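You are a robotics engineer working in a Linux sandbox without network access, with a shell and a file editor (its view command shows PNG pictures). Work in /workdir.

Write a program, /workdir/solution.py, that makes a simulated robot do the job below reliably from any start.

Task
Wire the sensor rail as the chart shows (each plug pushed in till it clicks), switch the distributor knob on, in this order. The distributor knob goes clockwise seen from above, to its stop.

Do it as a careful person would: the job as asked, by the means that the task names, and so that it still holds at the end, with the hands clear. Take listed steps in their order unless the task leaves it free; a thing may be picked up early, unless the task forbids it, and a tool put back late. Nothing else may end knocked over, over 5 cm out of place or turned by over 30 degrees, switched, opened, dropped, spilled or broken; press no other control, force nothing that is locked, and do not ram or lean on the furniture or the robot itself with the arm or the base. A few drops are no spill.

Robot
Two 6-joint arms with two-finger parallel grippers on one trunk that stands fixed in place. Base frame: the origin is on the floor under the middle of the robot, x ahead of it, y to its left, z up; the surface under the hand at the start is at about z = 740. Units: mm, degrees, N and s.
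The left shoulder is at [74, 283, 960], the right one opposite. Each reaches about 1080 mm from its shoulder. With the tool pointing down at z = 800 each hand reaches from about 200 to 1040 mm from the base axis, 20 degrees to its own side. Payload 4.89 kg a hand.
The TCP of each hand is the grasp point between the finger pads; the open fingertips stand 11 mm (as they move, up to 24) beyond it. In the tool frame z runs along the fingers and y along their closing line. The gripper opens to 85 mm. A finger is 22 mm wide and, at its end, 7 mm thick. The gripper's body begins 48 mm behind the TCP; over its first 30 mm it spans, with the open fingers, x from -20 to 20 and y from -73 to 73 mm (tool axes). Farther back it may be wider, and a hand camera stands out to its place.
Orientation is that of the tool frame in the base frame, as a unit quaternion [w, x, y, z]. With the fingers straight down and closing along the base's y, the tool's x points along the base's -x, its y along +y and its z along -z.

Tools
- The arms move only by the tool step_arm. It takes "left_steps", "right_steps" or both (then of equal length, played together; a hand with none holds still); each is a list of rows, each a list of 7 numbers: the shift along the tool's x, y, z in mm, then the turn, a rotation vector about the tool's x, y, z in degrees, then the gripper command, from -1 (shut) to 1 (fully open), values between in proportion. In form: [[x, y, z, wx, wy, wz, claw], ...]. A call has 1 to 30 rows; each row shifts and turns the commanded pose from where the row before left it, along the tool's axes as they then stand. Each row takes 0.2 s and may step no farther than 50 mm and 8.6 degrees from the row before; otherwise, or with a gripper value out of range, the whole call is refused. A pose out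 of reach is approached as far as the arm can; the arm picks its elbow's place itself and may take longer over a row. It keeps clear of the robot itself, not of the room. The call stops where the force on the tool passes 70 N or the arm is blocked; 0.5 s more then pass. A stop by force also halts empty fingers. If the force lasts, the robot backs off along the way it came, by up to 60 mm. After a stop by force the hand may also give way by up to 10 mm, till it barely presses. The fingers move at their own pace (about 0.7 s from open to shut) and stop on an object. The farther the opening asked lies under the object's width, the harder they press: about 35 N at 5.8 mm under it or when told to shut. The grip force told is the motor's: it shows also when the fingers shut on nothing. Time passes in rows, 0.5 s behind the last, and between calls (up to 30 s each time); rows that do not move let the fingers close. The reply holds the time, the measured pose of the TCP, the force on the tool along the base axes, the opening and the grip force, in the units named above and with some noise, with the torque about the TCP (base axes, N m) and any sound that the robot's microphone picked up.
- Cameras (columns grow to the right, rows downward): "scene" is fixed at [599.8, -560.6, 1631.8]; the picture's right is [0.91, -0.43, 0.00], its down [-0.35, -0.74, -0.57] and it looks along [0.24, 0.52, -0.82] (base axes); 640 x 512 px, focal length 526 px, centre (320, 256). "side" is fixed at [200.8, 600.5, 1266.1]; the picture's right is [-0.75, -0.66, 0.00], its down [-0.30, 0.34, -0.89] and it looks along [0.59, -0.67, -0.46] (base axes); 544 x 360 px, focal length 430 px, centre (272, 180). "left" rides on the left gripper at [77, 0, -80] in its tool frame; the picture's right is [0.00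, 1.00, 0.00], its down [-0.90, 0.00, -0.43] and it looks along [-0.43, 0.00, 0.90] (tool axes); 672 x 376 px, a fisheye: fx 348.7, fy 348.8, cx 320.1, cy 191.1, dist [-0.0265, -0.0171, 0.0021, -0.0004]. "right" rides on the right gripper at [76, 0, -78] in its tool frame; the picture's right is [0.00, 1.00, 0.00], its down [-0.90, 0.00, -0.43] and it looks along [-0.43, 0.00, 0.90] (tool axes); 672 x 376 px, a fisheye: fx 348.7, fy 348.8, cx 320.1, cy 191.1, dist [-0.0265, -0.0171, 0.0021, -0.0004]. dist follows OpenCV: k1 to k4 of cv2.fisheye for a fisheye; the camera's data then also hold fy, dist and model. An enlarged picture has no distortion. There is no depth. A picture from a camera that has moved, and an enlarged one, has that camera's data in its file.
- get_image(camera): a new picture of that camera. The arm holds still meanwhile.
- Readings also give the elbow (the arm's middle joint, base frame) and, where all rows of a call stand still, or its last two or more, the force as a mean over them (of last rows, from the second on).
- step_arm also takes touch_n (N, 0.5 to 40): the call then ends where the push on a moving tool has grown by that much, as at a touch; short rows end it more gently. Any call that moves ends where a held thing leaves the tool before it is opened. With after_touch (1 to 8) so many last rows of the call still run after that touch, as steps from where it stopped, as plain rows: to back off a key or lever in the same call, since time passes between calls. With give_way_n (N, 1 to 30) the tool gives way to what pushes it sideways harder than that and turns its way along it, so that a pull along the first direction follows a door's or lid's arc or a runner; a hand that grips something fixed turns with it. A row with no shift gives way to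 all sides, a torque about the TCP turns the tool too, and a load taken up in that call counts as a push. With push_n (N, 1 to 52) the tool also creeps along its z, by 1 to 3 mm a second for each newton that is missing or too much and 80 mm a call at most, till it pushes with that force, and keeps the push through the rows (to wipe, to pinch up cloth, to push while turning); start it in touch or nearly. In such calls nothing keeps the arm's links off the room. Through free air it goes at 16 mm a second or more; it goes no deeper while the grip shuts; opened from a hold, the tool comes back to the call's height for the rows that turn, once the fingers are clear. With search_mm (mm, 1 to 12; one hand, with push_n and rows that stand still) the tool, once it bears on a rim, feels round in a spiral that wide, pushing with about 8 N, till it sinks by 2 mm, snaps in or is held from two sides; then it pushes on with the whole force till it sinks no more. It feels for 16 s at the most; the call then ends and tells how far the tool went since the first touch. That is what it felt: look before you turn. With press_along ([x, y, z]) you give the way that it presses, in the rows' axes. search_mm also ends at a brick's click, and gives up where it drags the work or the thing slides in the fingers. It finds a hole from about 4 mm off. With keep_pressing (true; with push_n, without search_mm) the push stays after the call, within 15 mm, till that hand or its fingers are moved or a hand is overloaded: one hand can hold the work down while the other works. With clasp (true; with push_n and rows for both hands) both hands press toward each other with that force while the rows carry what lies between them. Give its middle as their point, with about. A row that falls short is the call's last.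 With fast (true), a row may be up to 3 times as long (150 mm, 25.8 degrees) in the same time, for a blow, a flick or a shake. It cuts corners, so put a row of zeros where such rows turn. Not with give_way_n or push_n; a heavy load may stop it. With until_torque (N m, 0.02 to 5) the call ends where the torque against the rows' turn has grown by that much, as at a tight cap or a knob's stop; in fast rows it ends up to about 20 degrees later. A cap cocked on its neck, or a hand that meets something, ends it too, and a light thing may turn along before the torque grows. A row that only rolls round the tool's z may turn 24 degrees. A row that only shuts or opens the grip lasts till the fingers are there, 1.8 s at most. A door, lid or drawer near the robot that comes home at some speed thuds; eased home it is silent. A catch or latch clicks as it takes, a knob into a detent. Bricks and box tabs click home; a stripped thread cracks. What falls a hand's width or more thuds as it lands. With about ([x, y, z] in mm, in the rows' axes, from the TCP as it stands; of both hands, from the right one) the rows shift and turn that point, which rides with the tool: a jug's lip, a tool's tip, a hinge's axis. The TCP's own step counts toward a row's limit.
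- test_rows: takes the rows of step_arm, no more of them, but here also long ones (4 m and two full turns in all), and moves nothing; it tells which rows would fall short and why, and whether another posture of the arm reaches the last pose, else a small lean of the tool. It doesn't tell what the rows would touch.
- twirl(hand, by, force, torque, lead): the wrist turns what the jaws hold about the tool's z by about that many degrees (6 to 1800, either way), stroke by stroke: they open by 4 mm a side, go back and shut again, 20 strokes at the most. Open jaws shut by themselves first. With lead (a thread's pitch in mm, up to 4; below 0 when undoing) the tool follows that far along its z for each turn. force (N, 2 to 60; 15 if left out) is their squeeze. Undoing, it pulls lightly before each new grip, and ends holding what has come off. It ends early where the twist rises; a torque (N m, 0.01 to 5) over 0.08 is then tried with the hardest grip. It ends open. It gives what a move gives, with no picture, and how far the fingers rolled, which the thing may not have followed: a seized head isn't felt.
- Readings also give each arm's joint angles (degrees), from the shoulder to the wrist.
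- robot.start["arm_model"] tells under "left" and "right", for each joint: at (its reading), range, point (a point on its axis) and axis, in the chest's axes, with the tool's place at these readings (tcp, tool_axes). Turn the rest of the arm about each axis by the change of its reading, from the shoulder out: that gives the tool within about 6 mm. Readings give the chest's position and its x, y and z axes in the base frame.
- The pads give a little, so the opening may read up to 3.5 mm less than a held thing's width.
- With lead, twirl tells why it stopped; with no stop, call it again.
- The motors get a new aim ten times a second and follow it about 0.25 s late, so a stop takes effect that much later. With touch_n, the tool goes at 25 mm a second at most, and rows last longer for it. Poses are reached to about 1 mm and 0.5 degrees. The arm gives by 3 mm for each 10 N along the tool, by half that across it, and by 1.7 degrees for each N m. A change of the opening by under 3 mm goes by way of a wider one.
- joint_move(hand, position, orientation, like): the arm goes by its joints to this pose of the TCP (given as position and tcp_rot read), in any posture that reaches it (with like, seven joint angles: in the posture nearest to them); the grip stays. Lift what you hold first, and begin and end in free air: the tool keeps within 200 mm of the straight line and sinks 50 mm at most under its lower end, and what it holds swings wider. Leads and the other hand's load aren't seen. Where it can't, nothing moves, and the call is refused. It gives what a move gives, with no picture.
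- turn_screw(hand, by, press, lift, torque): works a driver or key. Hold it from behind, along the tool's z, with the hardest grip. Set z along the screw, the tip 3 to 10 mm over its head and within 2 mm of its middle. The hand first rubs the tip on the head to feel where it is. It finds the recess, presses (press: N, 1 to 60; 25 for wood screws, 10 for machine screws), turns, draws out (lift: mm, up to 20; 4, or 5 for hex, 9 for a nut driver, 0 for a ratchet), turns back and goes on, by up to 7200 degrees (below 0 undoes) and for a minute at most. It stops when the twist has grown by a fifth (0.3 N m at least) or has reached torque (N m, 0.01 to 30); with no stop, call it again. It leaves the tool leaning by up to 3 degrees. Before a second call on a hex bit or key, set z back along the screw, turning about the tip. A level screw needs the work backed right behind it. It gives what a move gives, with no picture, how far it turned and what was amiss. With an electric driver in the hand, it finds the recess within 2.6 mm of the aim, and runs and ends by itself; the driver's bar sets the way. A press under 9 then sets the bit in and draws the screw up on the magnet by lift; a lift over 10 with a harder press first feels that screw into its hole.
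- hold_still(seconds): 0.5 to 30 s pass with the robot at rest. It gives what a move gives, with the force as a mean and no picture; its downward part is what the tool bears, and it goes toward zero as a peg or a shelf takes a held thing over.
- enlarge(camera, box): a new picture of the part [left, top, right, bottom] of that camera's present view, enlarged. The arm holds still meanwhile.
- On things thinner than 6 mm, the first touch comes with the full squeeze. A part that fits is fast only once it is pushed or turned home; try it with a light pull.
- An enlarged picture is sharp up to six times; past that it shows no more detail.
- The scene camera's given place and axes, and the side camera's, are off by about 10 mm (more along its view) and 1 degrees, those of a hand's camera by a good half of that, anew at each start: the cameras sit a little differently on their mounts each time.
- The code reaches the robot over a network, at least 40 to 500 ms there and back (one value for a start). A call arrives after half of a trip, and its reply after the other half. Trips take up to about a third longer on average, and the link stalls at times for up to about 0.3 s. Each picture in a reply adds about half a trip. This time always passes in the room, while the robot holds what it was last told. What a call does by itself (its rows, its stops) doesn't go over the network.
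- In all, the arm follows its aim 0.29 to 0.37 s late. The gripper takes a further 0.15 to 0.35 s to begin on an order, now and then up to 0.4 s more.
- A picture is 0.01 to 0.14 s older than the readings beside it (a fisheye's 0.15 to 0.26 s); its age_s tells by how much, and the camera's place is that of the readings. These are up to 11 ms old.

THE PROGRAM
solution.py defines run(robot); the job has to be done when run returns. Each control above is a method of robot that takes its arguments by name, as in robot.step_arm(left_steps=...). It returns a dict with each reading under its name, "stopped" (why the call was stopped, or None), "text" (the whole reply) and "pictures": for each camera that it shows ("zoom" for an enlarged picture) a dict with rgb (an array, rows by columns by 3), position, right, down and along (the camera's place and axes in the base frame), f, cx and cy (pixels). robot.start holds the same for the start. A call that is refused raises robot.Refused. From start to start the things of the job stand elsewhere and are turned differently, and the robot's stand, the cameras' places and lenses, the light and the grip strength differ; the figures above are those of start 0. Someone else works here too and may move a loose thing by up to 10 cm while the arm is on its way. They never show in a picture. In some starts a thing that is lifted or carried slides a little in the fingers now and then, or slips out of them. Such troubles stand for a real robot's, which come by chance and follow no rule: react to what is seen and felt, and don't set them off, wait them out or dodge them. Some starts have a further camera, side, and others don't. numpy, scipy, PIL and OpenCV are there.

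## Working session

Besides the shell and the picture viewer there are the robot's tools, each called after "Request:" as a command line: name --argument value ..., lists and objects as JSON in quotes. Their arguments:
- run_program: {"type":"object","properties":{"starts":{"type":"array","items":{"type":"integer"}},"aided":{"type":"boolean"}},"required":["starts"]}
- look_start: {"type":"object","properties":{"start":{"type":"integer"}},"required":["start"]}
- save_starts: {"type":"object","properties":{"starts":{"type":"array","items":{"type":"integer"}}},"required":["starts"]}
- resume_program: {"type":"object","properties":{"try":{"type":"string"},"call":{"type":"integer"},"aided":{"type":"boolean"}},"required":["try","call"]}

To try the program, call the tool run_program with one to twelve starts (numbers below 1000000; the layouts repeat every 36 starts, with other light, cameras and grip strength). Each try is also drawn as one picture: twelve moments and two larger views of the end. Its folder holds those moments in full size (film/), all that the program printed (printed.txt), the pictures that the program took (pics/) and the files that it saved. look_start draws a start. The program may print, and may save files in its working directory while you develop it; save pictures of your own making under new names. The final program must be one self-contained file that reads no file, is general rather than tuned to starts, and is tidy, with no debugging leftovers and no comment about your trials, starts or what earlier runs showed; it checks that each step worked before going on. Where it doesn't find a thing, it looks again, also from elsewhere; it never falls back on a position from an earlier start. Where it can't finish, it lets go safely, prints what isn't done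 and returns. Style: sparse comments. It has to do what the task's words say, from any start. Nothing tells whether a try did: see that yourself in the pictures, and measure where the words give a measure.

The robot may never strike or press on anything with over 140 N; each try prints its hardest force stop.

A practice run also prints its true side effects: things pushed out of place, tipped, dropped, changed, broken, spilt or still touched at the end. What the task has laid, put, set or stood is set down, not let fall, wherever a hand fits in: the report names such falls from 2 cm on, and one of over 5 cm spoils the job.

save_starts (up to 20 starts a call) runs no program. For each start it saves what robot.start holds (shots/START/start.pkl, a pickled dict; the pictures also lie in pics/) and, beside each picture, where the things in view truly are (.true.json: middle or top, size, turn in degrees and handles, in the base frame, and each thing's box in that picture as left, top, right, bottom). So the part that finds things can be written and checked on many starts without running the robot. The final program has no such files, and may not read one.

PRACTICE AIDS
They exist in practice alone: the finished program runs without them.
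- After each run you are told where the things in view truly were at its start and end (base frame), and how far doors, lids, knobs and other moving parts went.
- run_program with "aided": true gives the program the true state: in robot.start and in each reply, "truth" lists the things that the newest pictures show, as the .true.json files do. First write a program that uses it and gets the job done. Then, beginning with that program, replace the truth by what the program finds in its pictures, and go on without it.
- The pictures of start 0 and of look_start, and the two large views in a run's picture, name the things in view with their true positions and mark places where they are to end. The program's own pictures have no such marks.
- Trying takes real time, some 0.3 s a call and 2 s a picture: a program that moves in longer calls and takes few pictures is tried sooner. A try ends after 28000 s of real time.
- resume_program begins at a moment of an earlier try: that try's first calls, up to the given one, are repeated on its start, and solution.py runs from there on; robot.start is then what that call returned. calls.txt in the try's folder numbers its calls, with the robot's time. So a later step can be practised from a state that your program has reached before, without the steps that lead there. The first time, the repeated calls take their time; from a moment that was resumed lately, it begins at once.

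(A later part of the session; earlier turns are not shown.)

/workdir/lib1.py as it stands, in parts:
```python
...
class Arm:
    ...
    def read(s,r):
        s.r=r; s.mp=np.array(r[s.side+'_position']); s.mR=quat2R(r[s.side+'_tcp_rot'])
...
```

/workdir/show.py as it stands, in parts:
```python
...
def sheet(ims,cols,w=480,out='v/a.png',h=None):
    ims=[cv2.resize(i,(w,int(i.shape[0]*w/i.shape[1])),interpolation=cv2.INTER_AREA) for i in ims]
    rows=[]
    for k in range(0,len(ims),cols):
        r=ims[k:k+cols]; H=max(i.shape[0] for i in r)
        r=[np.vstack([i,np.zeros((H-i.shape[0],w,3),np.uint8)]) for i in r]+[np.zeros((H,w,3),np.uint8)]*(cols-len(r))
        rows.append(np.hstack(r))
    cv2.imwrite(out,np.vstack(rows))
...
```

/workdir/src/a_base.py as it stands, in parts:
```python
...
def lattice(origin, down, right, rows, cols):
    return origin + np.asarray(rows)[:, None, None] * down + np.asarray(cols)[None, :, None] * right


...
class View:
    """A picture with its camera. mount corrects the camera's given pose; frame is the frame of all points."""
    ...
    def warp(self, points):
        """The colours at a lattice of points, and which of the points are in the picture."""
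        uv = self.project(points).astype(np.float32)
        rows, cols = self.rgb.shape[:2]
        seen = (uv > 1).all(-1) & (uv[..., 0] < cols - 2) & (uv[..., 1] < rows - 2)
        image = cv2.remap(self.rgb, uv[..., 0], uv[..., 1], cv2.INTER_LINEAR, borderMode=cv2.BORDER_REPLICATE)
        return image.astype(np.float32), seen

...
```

```bash
cd /workdir; ls; ls src runs; cat src/a_base.py
```

```text
cam.py
lib0.py
lib1.py
mont.py
pics
runs
shots
show.py
solution.py
src
start0
t1.py
t2.py
t3.py
v
runs:
003_start0
004_start0
005_start0
006_start0
007_start0
008_start0
008_start1
008_start18
008_start26

src:
a_base.py
dev.py
x_collect.py
"""Wire the sensor rail as its chart shows, then switch the distributor on.

Lengths are in mm and angles in degrees. Once the rail is found, all places are in the rail frame: its origin
is on the table under the middle of the distributor's socket face, x points into the sockets, y left, z up.
"""
import itertools
from dataclasses import dataclass, field

import cv2
import numpy as np
from scipy.ndimage import map_coordinates
from scipy.optimize import least_squares, minimize
from scipy.spatial import cKDTree
from scipy.spatial.transform import Rotation

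CHART = [("CLAMP", "PORT 2", "yellow"), ("STOP", "PORT 1", "yellow"), ("LIFT", "PORT 5", "black"),
         ("EJECT", "PORT 4", "black"), ("PART", "PORT 8", "yellow"), ("TOOL", "PORT 6", "yellow")]

TABLE_Z = 740.0
PORTS = {f"PORT {n}": 135.0 - 30 * n for n in range(1, 9)}
SOCKETS = {"CLAMP": 290.0, "STOP": 230.0, "LIFT": 170.0, **PORTS, "EJECT": -170.0, "PART": -230.0, "TOOL": -290.0}
SOCKET_Z = 45.0
RAIL_TOP = 77.0
RAIL_END = 330.0
PLATE_FRONT = -10.0
KNOB = np.array([35.0, 75.0, 83.0])
LAMP = np.array([36.0, 15.0, 79.0])

# Places along a plug's axis, from its middle.
TAIL, BODY_REAR, BODY_FRONT, COLLAR_FRONT, TIP = -27.0, -18.0, 7.0, 17.0, 27.0
PLUG_R = 7.0
CABLE_R = 2.3
CABLE_LENGTH = 360.0

FINGERTIP = 23.6
X, Y, Z = np.eye(3)


class Trouble(Exception):
    """A step that did not work."""


def unit(v):
    v = np.asarray(v, float)
    return v / (np.linalg.norm(v, axis=-1, keepdims=True) + 1e-12)


def heading(yaw):
    a = np.radians(yaw)
    return np.stack([np.cos(a), np.sin(a), np.zeros_like(a)], -1)


def yaw_of(v):
    v = np.asarray(v)
    return np.degrees(np.arctan2(v[..., 1], v[..., 0]))


def wrap(angle):
    return (angle + 180) % 360 - 180


def turn(axes, *angles):
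    return Rotation.from_euler(axes, angles if len(angles) > 1 else angles[0], degrees=True).as_matrix()


def tool_axes(yaw=0.0, pitch=0.0, roll=0.0):
    """Fingers down, leaning ahead by pitch, with the hand's camera behind them."""
    return turn("ZYX", yaw, -pitch, roll) @ np.diag([-1.0, 1.0, -1.0])


def lattice(origin, down, right, rows, cols):
    return origin + np.asarray(rows)[:, None, None] * down + np.asarray(cols)[None, :, None] * right


def socket_point(name):
    return np.array([0.0, SOCKETS[name], SOCKET_Z])


class View:
    """A picture with its camera. mount corrects the camera's given pose; frame is the frame of all points."""

    def __init__(self, picture, mount=np.zeros(6), frame=(np.eye(3), np.zeros(3))):
        self.picture = picture
        self.rgb = picture["rgb"]
        axes = Rotation.from_matrix(np.array([picture[k] for k in ("right", "down", "along")]).T).as_matrix()
        self.eye = frame[0].T @ (np.asarray(picture["position"]) + axes @ mount[:3] - frame[1])
        self.axes = frame[0].T @ axes @ Rotation.from_rotvec(mount[3:], degrees=True).as_matrix()
        self.focal = np.array([picture["f"], picture.get("fy", picture["f"])])
        self.centre = np.array([picture["cx"], picture["cy"]])
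        self.dist = picture["dist"] if picture.get("model") == "fisheye" else None

    def project(self, points):
        q = (np.asarray(points, float) - self.eye) @ self.axes
        if self.dist is None:
            return q[..., :2] / np.maximum(q[..., 2:], 1e-3) * self.focal + self.centre
        r = np.hypot(q[..., 0], q[..., 1]) + 1e-9
        t = np.arctan2(r, q[..., 2])
        bent = t * (1 + sum(k * t ** (2 * i + 2) for i, k in enumerate(self.dist)))
        return q[..., :2] * (bent / r)[..., None] * self.focal + self.centre

    def warp(self, points):
        """The colours at a lattice of points, and which of the points are in the picture."""
        uv = self.project(points).astype(np.float32)
        rows, cols = self.rgb.shape[:2]
        seen = (uv > 1).all(-1) & (uv[..., 0] < cols - 2) & (uv[..., 1] < rows - 2)
        image = cv2.remap(self.rgb, uv[..., 0], uv[..., 1], cv2.INTER_LINEAR, borderMode=cv2.BORDER_REPLICATE)
        return image.astype(np.float32), seen

    def at_height(self, points, z):
        """Where the lines of sight through the points reach the height z."""
        sight = np.asarray(points, float) - self.eye
        return self.eye + sight * ((z - self.eye[2]) / sight[..., 2])[..., None]


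class Hand:
    def __init__(self, robot, side):
        self.robot, self.side = robot, side
        self.sign = 1 if side == "left" else -1
        self.frame = (np.eye(3), np.zeros(3))
        self.mount = np.zeros(6)
        self.claw = 1.0
        self.heard = ""
        self.parked = False
        self._read(robot.start)
        self.aim = self.measured
        self.lens = robot.start["pictures"][side]
        camera = View(self.lens, frame=self.measured)
        self.camera_at, self.camera_axes = camera.eye, camera.axes

        model = robot.start["arm_model"][side]
        points, axes = np.array(model["point"]), np.array(model["axis"])
        self.shoulder = points[0] + robot.start["chest position"]
        self.arm_length = sum(np.linalg.norm(np.cross(points[i + 1] - points[i], axes[1])) for i in (2, 3))
        self.arm_offset = abs((points[6] - points[0]) @ axes[1])
        self.wrist_link = abs((points[6] - points[4]) @ axes[5])
        self.tool_length = abs((np.array(model["tcp"]) - points[5]) @ axes[6])

    def _read(self, reply):
        w, x, y, z = reply[f"{self.side}_tcp_rot"]
        self.measured = (Rotation.from_quat([x, y, z, w]).as_matrix(), np.array(reply[f"{self.side}_position"]))
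        self.reply = reply
        self.opening = reply[f"{self.side}_opening"]
        self.heard += " ".join(line for line in reply["text"].splitlines() if line.startswith("heard"))

    @property
    def position(self):
        return self.frame[0].T @ (self.measured[1] - self.frame[1])

    @property
    def axes(self):
        return self.frame[0].T @ self.measured[0]

    @property
    def target(self):
        return self.frame[0].T @ (self.aim[1] - self.frame[1])

    @property
    def force(self):
        return self.frame[0].T @ self.reply[f"{self.side}_ft_force"]

    def point(self, in_tool):
        return self.position + self.axes @ in_tool

    def spare_reach(self, position, axes):
        """How far the arm is from being stretched out at this pose."""
        along = self.frame[0] @ axes[:, 2]
        wrist = self.frame[0] @ position + self.frame[1] - self.tool_length * along - self.shoulder
        out = np.hypot(*wrist[:2])
        if out < 2 * self.arm_offset:
            return -100.0
        ahead = heading(yaw_of(wrist) + self.sign * np.degrees(np.arcsin(self.arm_offset / out)))
        link = unit(np.cross(along, np.cross(Z, ahead)))
        inner = wrist - self.wrist_link * link * np.sign(link @ ahead)
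        return self.arm_length - np.hypot(inner @ ahead, inner[2])

    def move(self, position, axes=None, **how):
        return self.follow([(position, axes)], **how)

    def shift(self, by, **how):
        return self.move(self.target + by, **how)

    def follow(self, poses, opening=None, step=35.0, settle=0, **limits):
        """Go through the poses in straight lines. Returns why the robot stopped, or None."""
        if opening is not None:
            self.claw = float(np.clip(opening / 42.5 - 1, -1, 1))
        self.parked = False
        rot, pos = self.aim
        rows = []
        for position, axes in poses:
            goal = self.frame[0] @ position + self.frame[1]
            spin = np.zeros(3) if axes is None else Rotation.from_matrix(rot.T @ self.frame[0] @ axes).as_rotvec()
            n = max(1, int(np.ceil(max(np.linalg.norm(goal - pos) / step, np.degrees(np.linalg.norm(spin)) / 8))))
            stride = (goal - pos) / n
            for _ in range(n):
                row = [*(rot.T @ stride), *np.degrees(spin / n), self.claw]
                rot, pos = rot @ Rotation.from_rotvec(spin / n).as_matrix(), pos + stride
                rows.append(([float(v) for v in row], (rot, pos)))
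        rows += [([0.0] * 6 + [self.claw], (rot, pos))] * settle
        for first in range(0, len(rows), 30):
            batch = rows[first:first + 30]
            self._read(self.robot.step_arm(**{f"{self.side}_steps": [row for row, _ in batch]}, **limits))
            self.aim = batch[-1][1]
            if self.reply["stopped"]:
                self.aim = self.measured
                return self.reply["stopped"]
        if np.linalg.norm(self.force) < 3:
            # The robot's own aim is not reported, so ours is drawn toward where the unloaded tool really is.
            error = self.measured[1] - pos
            share = 1.0 if np.linalg.norm(error) > 6 else 0.3
            twist = Rotation.from_matrix(rot.T @ self.measured[0]).as_rotvec()
            self.aim = (rot @ Rotation.from_rotvec(share * twist).as_matrix(), pos + share * error)
        return None

    def go(self, poses, **how):
        """A move through free air that has to arrive."""
        stopped = self.follow(poses, **how)
        if stopped or np.linalg.norm(self.position - poses[-1][0]) > 10:
            raise Trouble(f"the {self.side} hand did not arrive: {stopped or 'it fell short'}")

    def grip(self, opening):
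        self.shift(np.zeros(3), opening=opening)

    def trim(self, error_of, tolerance, tries=4):
        """Nudge the tool till error_of() is small: the joints stick, so one move may miss by a millimetre or two."""
        for _ in range(tries):
            if np.linalg.norm(error_of()) < tolerance:
                break
            self.shift(0.8 * error_of())

    def camera_pose(self, eye, axes):
        """The tool's pose that puts the camera at eye."""
        return eye - axes @ (self.camera_at + self.camera_axes @ self.mount[:3]), axes

    def facing(self, point, distance, axes):
        return self.camera_pose(point - distance * axes @ self.camera_axes[:, 2], axes)

    def look(self, at=None):
        """A picture from the hand's camera, enlarged around the points at, if given."""
        if at is None:
            return View(self.robot.get_image(camera=self.side)["pictures"][self.side], self.mount, self.frame)
        rot, pos = self.measured
        lens = dict(self.lens, position=pos + rot @ self.camera_at)
        lens["right"], lens["down"], lens["along"] = (rot @ self.camera_axes).T
        uv = View(lens, self.mount, self.frame).project(np.reshape(at, (-1, 3)))
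        size = np.array(self.lens["rgb"].shape[1::-1])
        low = np.clip(uv.min(0) - 3, 0, size - 40)
        high = np.clip(uv.max(0) + 3, low + 40, size)
        reply = self.robot.enlarge(camera=self.side, box=[int(v) for v in (*low, *high)])
        return View(reply["pictures"]["zoom"], self.mount, self.frame)

    def rise(self, height):
        """Straight up to this height over the table."""
        lack = TABLE_Z + height - self.measured[1][2]
        return [(self.target + lack * Z, None)] if lack > 5 else []

    def park(self):
        if not self.parked:
            place = self.frame[0].T @ (np.array([380.0, 680.0 * self.sign, 1130.0]) - self.frame[1])
            self.follow(self.rise(200) + [(place, self.frame[0].T @ tool_axes())], step=48)
            self.parked = True


def disc(radius, inner=-1.0):
    r = np.hypot(*np.mgrid[-int(radius):int(radius) + 1, -int(radius):int(radius) + 1])
    return ((r <= radius) & (r > inner)).astype(np.float32)


def mean_over(image, kernel):
    return cv2.filter2D(image, -1, kernel / kernel.sum())


def peaks(score, radius, floor):
    """Local maxima as (row, column), the best first."""
    top = (score >= cv2.dilate(score, disc(radius).astype(np.uint8))) & (score > floor)
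    found = []
    for p in sorted(np.argwhere(top), key=lambda p: -score[tuple(p)]):
        if all(np.hypot(*(p - q)) > radius for q in found):
            found.append(p)
    return found


def spot_distributor(view):
    """A rough rail frame from the big amber block in a picture, or None."""
    ground = lattice(Z * (TABLE_Z + RAIL_TOP), X, Y, np.arange(300, 1150, 2.0), np.arange(-700, 700, 2.0))
    image, seen = view.warp(ground)
    hue, saturation, value = cv2.split(cv2.cvtColor(image.astype(np.uint8), cv2.COLOR_RGB2HSV))
    amber = (seen & (hue > 15) & (hue < 34) & (saturation > 130) & (value > 45)).astype(np.float32)
    solid = (mean_over(amber, disc(9)) > 0.45).astype(np.uint8)
    count, labels, stats, _ = cv2.connectedComponentsWithStats(solid)
    for label in 1 + np.argsort(-stats[1:count, cv2.CC_STAT_AREA]):
        points = ground[labels == label][:, :2]
        spread, directions = np.linalg.eigh(np.cov(points.T)) if len(points) > 1200 else (np.zeros(2), None)
        if 200 < np.sqrt(12 * spread[1]) < 330 and np.sqrt(12 * spread[0]) < 130:
            inward = directions[:, 0] * np.sign(directions[0, 0])
            back = np.percentile((points - points.mean(0)) @ inward, 97)
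            return turn("z", yaw_of(inward)), np.array([*(points.mean(0) + (back - 48) * inward), TABLE_Z])
    return None


def find_ports(view):
    """The pixels of the eight port holes, from port 1 on, or None."""
    pitch = 0.25
    face = lattice(SOCKET_Z * Z, -Z, -Y, np.arange(-55, 55, pitch), np.arange(-190, 190, pitch))
    image, seen = view.warp(face)
    red, chroma = image[..., 0], image[..., 0] - image[..., 2]
    rim = disc(5.5 / pitch, 4 / pitch)
    bright = mean_over(red, rim) + 5
    amber = np.minimum(mean_over(chroma, rim) / bright, 0.6)
    score = (1 - mean_over(red, disc(2.6 / pitch)) / bright) * np.maximum(amber, 0)
    score *= cv2.erode(seen.astype(np.uint8), disc(24).astype(np.uint8), borderValue=0)
    spots = np.array(peaks(score, 10 / pitch, 0.12)[:12])
    if len(spots) < 8:
        return None
    holes = []
    offsets = np.mgrid[-18:19, -18:19]
    for row, col in spots:
        patch = red[row - 18:row + 19, col - 18:col + 19]
        dark, light = np.percentile(patch, [10, 75])
        weight = np.clip((0.3 * dark + 0.7 * light - patch) / (0.5 * (light - dark) + 1e-6), 0, 1) * disc(18)
        holes.append(face[row, col] - pitch * (offsets * weight).sum((1, 2)) @ [Z, Y] / weight.sum())
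    basis = np.vander(np.arange(8.0), 4)
    for chosen in itertools.combinations(holes, 8):
        row = np.array(sorted(chosen, key=lambda p: -p[1]))
        even = basis @ np.linalg.lstsq(basis, row, rcond=None)[0]
        if np.abs(row - even).max() < 0.6 and 150 < row[0, 1] - row[7, 1] < 300:
            return view.project(row)
    return None


def fit_mount(hand, sightings):
    """Fit the camera's mounting error and the rail frame to the port holes seen from several poses."""
    ports = np.array([socket_point(name) for name in PORTS])

    def frame_of(v):
        return turn("z", v[9]), v[6:9].copy()

    def residuals(v):
        errors = [v[:3] / 10, v[3:6], [(v[8] - TABLE_Z) / 5]]
        for picture, pixels in sightings:
            view = View(picture, v[:6], frame_of(v))
            mm_per_pixel = np.linalg.norm(ports - view.eye, axis=1)[:, None] / view.focal
            errors.append(((view.project(ports) - pixels) * mm_per_pixel).ravel() / 0.3)
        return np.concatenate(errors)

    fit = least_squares(residuals, [*hand.mount, *hand.frame[1], yaw_of(hand.frame[0][:, 0])], loss="soft_l1")
    hand.mount, hand.frame = fit.x[:6], frame_of(fit.x)
    return 0.3 * np.sqrt(np.mean(fit.fun[7:].reshape(len(sightings), -1) ** 2, axis=1))


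def calibrate(hand):
    middle = SOCKET_Z * Z
    toward = 0.6 * yaw_of(hand.frame[0].T @ (hand.frame[1] - hand.shoulder))
    poses = [(330, 0, 18, 0), (250, 28, 20, 0), (230, 0, 36, 0), (250, -28, 20, 0), (240, 0, 2, 0),
             (250, 0, 22, 18), (250, 0, 22, -18), (380, 0, 10, 0), (300, 15, 30, 0), (300, -15, 30, 0)]
    sightings = []
    for count, (nearest, yaw, pitch, roll) in enumerate(poses, 1):
        axes = tool_axes(toward + yaw, pitch, roll)
        options = (hand.facing(middle, distance, axes) for distance in range(nearest, 480, 15))
        pose = next((p for p in options if hand.spare_reach(*p) > 15), None)
        if pose is None or hand.follow([pose], opening=85, settle=3):
            continue
        span = 150 if sightings else 175
        view = hand.look(lattice(middle, Z, Y, [-30, 30], [-span, span]))
        pixels = find_ports(view)
        if pixels is not None:
            sightings.append((view.picture, pixels))
            errors = fit_mount(hand, sightings)
            if errors.max() > 0.6 and len(sightings) > 3:
                del sightings[errors.argmax()]
                errors = fit_mount(hand, sightings)
            if count >= 7 and len(sightings) >= 5 and errors.max() < 0.6:
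                return
    raise Trouble(f"the {hand.side} camera could not make out the distributor's ports")


def find_rail(hand):
    for y, pitch in ((-100, 20), (-300, 15), (100, 15), (-100, 35), (-100, 0)):
        hand.follow([(np.array([470.0, y, 1150.0]), tool_axes(0, pitch))], opening=0, settle=1)
        frame = spot_distributor(hand.look())
        if frame is not None:
            return frame
    raise Trouble("the distributor was not found")
```

```bash
cd /workdir; cat src/dev.py; cat src/x_collect.py; cat show.py; cat runs/008_start0/printed.txt; cat runs/008_start0/calls.txt | head -50
```

```text
import pickle, time as _time
LOG = []
def _jpg(p):
    q = dict(p); q['rgb'] = cv2.imencode('.jpg', p['rgb'][:, :, ::-1], [cv2.IMWRITE_JPEG_QUALITY, 96, cv2.IMWRITE_JPEG_SAMPLING_FACTOR, cv2.IMWRITE_JPEG_SAMPLING_FACTOR_444])[1]; return q
_look = Hand.look
def _dev_look(self, at=None):
    import sys
    v = _look(self, at)
    f = sys._getframe(1)
    while f.f_code.co_name.startswith('<'): f = f.f_back
    rec = dict(tag=f.f_code.co_name, side=self.side, pic=_jpg(v.picture), mount=self.mount.copy(), frame=self.frame, pos=self.position, axes=self.axes,
               opening=self.opening, clock=self.reply['clock'], truth=_TRUTH.get('t'))
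    with open('log.pkl', 'ab') as fh: pickle.dump(rec, fh)
    return v
Hand.look = _dev_look
_TRUTH = {}
class _Spy:
    def __init__(s, r): s._r = r; s.start = r.start; s.Refused = r.Refused; s.n = 0
    def __getattr__(s, k):
        f = getattr(s._r, k)
        def g(**kw):
            r = f(**kw); s.n += 1
            if 'truth' in r and r['pictures']: _TRUTH['t'] = r['truth']
            if k == 'step_arm':
                import sys
                side = 'left' if 'left_steps' in kw else 'right'
                fr = sys._getframe(1); names = []
                while fr and len(names) < 3:
                    if fr.f_code.co_name not in ('follow', 'move', 'shift', 'go', 'g'): names.append(fr.f_code.co_name)
                    fr = fr.f_back
                extra = [l[:110] for l in r['text'].split('\n') if not l.startswith(('left', 'right', 'chest', 'clock'))]
                with open('trace.txt', 'a') as fh: print(s.n, r['clock'], side[0], '<'.join(names[:2]), r[side + '_position'], 'F', r[side + '_ft_force'], 'o', r[side + '_opening'], r[side + '_gripper_force'], *extra, file=fh)
            return r
        return g
_run = run
def run(robot):
    _run(_Spy(robot))


def run(robot):
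    L, R = Hand(robot, 'left'), Hand(robot, 'right')
    L.park()
    L.frame = R.frame = find_rail(R)
    print('rough', R.frame[1].round(1), yaw_of(R.frame[0][:, 0]).round(1))
    calibrate(R); print('R', R.frame[1].round(2), yaw_of(R.frame[0][:, 0]).round(2), R.mount.round(2))
    pose = R.camera_pose(np.array([-350., 0, 550]), tool_axes(0, 0))
    print('spare', R.spare_reach(*pose), R.arm_length, R.arm_offset, R.wrist_link, R.tool_length)
    R.follow([pose], opening=18, settle=2)
    print('err', (R.position - pose[0]).round(1))
    for y0, y1 in ((-620, -200), (-210, 210), (200, 620)):
        R.look(lattice(np.zeros(3), X, Y, [-400, 40], np.linspace(y0, y1, 3)))
    pose = R.camera_pose(np.array([-230., 0, 420]), tool_axes(0, 28))
    R.follow([pose], opening=85, settle=2)
    R.look(); R.look(lattice(np.array([170., 0, 0]), Z, Y, [0, 330], [-300, 300]))
import pickle,sys,cv2,numpy as np
def sheet(ims,cols,w=480,out='v/a.png',h=None):
    ims=[cv2.resize(i,(w,int(i.shape[0]*w/i.shape[1])),interpolation=cv2.INTER_AREA) for i in ims]
    rows=[]
    for k in range(0,len(ims),cols):
        r=ims[k:k+cols]; H=max(i.shape[0] for i in r)
        r=[np.vstack([i,np.zeros((H-i.shape[0],w,3),np.uint8)]) for i in r]+[np.zeros((H,w,3),np.uint8)]*(cols-len(r))
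        rows.append(np.hstack(r))
    cv2.imwrite(out,np.vstack(rows))
def lab(im,t):
    im=np.ascontiguousarray(im[:,:,::-1]); cv2.putText(im,str(t),(5,22),0,.7,(0,0,255),2); return im
rough [845.5 -60.8 740. ] -0.2
R [839.73 -50.4  740.74] 0.1 [ -0.48  -4.77 -15.98   0.17   0.57  -0.45]
spare 107.35672295651239 816.9779618788086 133.95312 100.03739999999996 242.1
err [ 0.2 -0.7 -1.1]
1 2.6 s step_arm
2 4.6 s step_arm
3 4.9 s get_image
4 8.5 s step_arm
5 8.8 s enlarge
6 12.2 s step_arm
7 12.5 s enlarge
8 16.1 s step_arm
9 16.3 s enlarge
10 20.1 s step_arm
11 20.3 s enlarge
12 23.7 s step_arm
13 24.0 s enlarge
14 27.5 s step_arm
15 27.8 s enlarge
16 31.3 s step_arm
17 31.6 s enlarge
18 36.3 s step_arm
19 36.5 s enlarge
20 37.0 s enlarge
21 37.4 s enlarge
22 39.9 s step_arm
23 40.2 s get_image
24 40.6 s enlarge
```

```bash
cd /workdir; cat > dl.py <<'E'
import pickle, cv2, numpy as np
def load(path):
    out=[]
    with open(path,'rb') as f:
        while True:
            try: r=pickle.load(f)
            except EOFError: break
            out.append(r)
    return out
def pic(r):
    p=dict(r['pic']); p['rgb']=np.ascontiguousarray(cv2.imdecode(p['rgb'],1)[:,:,::-1]); return p
E
cat > t4.py <<'E'
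from dl import *; from show import *
ims=[]
for s in (0,18):
    L=load(f'runs/008_start{s}/log.pkl')
    for r in L[-5:-2]:
        p=pic(r); print(r['tag'],p['rgb'].shape,p['f']); ims.append(lab(p['rgb'],s))
sheet(ims,3,w=600)
E
python t4.py
```

```text
run (672, 672, 3) 557.7
run (672, 672, 3) 723.2
run (672, 672, 3) 573.6
run (672, 672, 3) 559.4
run (672, 672, 3) 728.4
run (672, 672, 3) 584.6
```

View /workdir/v/a.png

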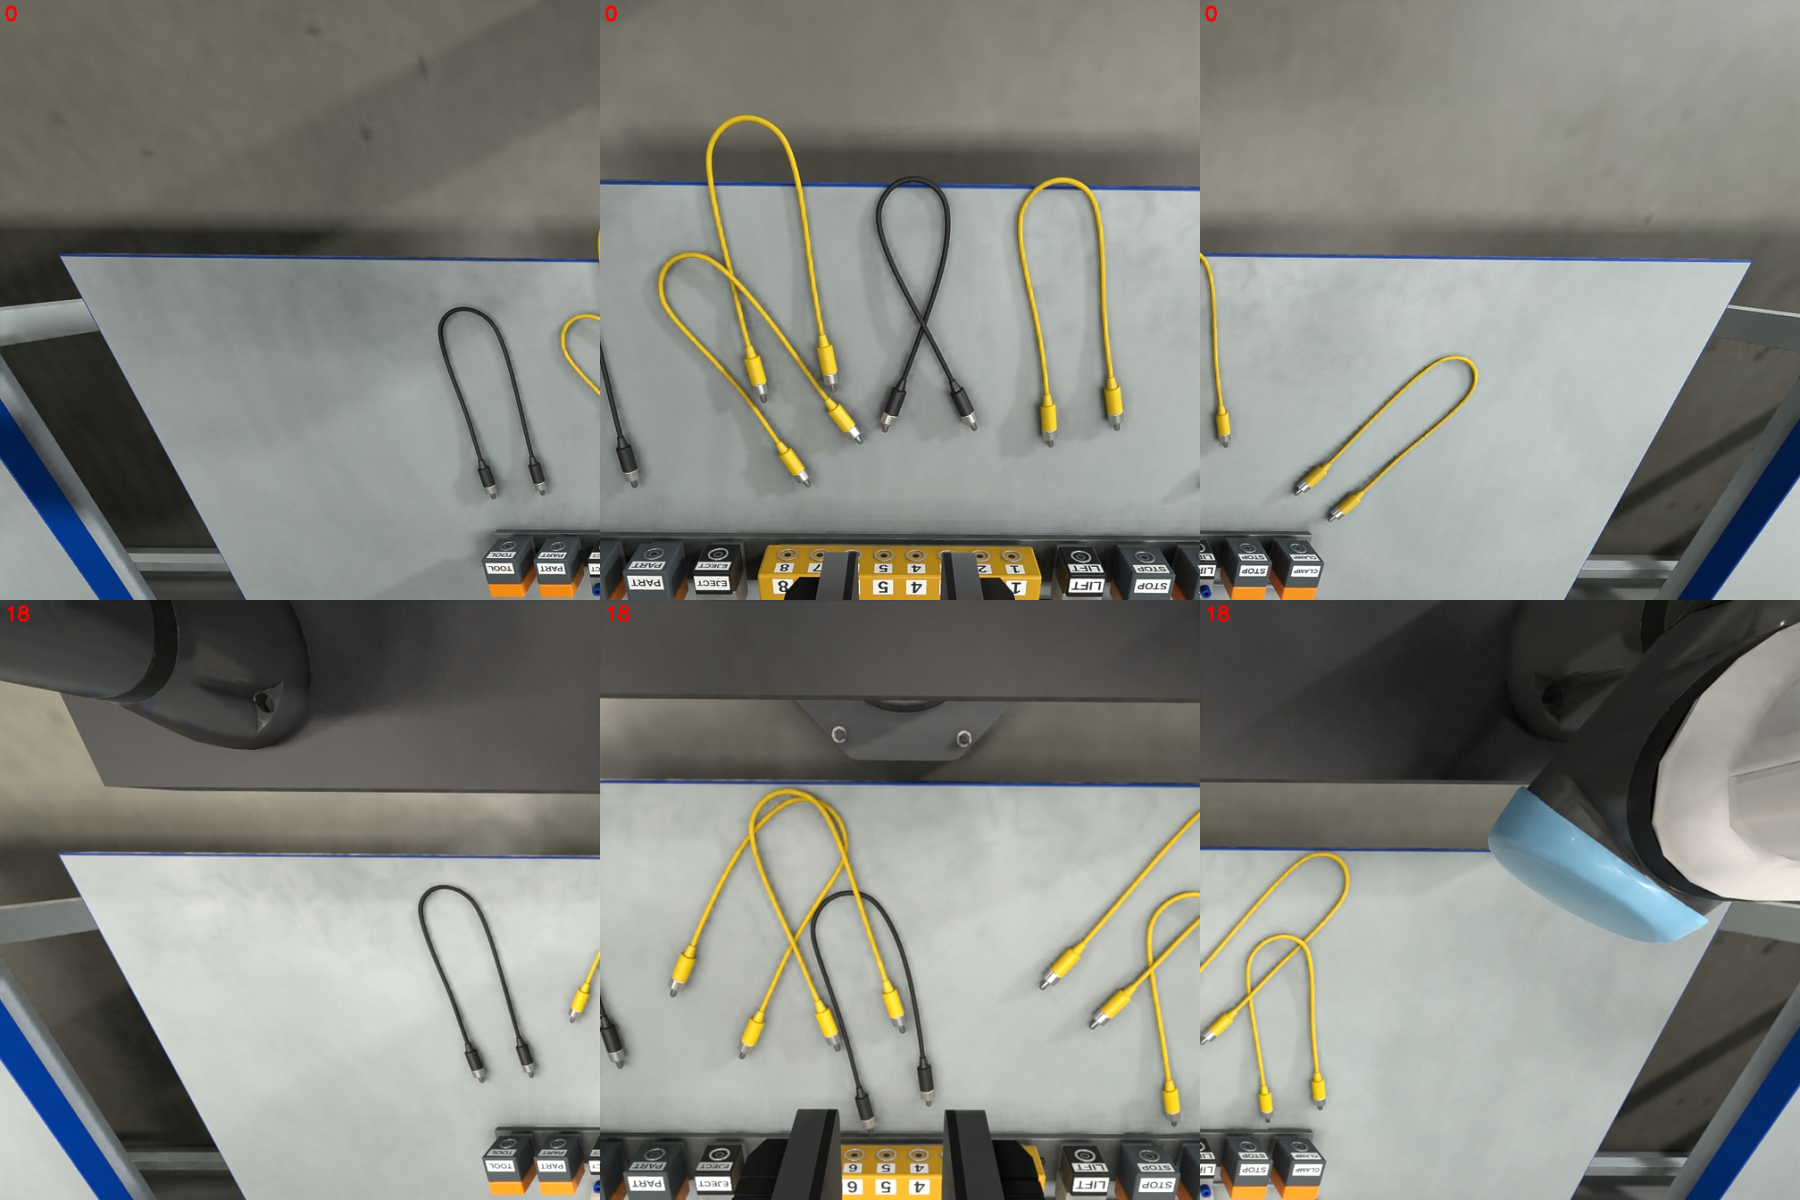

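```bash
cd /workdir; for s in 0 1 18 26; do cat runs/008_start$s/printed.txt; tail -3 runs/008_start$s/trace.txt; done
cat > t4.py <<'E'
from dl import *; from show import *
exec(open('src/a_base.py').read())
ims=[]
for s in (0,1,18,26):
    L=load(f'runs/008_start{s}/log.pkl')
    g=lattice(np.array([0,0,4.]),-X,-Y,np.arange(-60,420,1.),np.arange(-600,600,1.))
    out=np.zeros(g.shape,np.float32)
    for r in (L[-5],L[-3],L[-4]):
        v=View(pic(r),r['mount'],r['frame']); im,seen=v.warp(g); out[seen]=im[seen]
    print(v.eye, L[-5]['opening'])
    ims.append(lab(out.astype(np.uint8),s))
sheet(ims,1,w=1200)
E
python t4.py
```

```text
rough [845.5 -60.8 740. ] -0.2
R [839.73 -50.4  740.74] 0.1 [ -0.48  -4.77 -15.98   0.17   0.57  -0.45]
spare 107.35672295651239 816.9779618788086 133.95312 100.03739999999996 242.1
err [ 0.2 -0.7 -1.1]
16 31.3 r calibrate<run [764.4, -26.7, 897.2] F [0.9, 0.3, -0.1] o 85.3 0.1
18 36.3 r run<run [576.7, -51.2, 1198.7] F [-0.8, 0.8, -0.8] o 18.2 0.0
22 39.9 r run<run [729.4, -48.7, 1122.9] F [-0.6, 0.0, -0.2] o 85.4 0.1
rough [ 826.3 -206.2  740. ] 3.5
R [ 839.27 -200.06  740.58] -0.01 [ 5.01 -0.36 -1.34 -0.5   0.26  0.09]
spare 161.33887066451462 817.001646565078 133.94691 100.06345000000007 241.99722
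err [ 0.2 -1.2 -0.4]
16 34.7 r calibrate<run [756.7, -170.4, 903.0] F [0.1, 0.4, 0.7] o 85.1 0.1
18 39.9 r run<run [567.6, -206.3, 1208.6] F [0.3, -0.1, 0.3] o 18.5 0.0
22 43.9 r run<run [716.9, -205.1, 1128.0] F [0.0, 0.1, 0.4] o 85.3 0.1
rough [535.8  -8.6 740. ] 0.1
R [ 5.3979e+02 -6.8000e-01  7.4073e+02] 0.03 [ 1.06  6.   10.04  0.31  0.6  -0.39]
spare 212.22657918900813 817.0882402618597 134.13566999999998 100.02720000000004 242.07940000000002
err [-0.6 -0.3 -1.1]
16 27.9 r calibrate<run [437.3, 2.9, 905.0] F [0.2, 0.1, -1.6] o 85.3 0.0
18 32.1 r run<run [256.0, -2.2, 1215.6] F [0.0, 0.4, 0.4] o 18.5 0.0
22 34.9 r run<run [402.5, -4.1, 1126.2] F [0.1, 0.2, -0.6] o 84.9 0.0
rough [ 868.2 -139.3  740. ] -9.2
R [ 890.13 -150.87  740.83] -0.01 [ 3.34  0.54  3.68  0.14  0.58 -0.02]
spare 112.80171230391329 817.0421138604968 133.97208 100.01567999999997 242.09001000000004
err [ 0.9  1.3 -2.6]
16 29.9 r calibrate<run [796.8, -134.0, 904.8] F [0.4, 0.5, 0.0] o 85.2 0.0
18 34.2 r run<run [615.9, -152.9, 1210.7] F [-0.3, 1.0, 0.5] o 17.8 0.1
22 36.8 r run<run [761.0, -152.0, 1127.2] F [0.3, 0.9, 0.6] o 85.3 0.0
[-350.47054917   -1.0553643   548.67205772] 18.2
[-349.67005399   -1.49899287  549.688547  ] 18.5
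[-3.50741152e+02 -3.99078447e-01  5.48799170e+02] 18.5
[-349.07492537    1.3148105   547.3730552 ] 17.8
```

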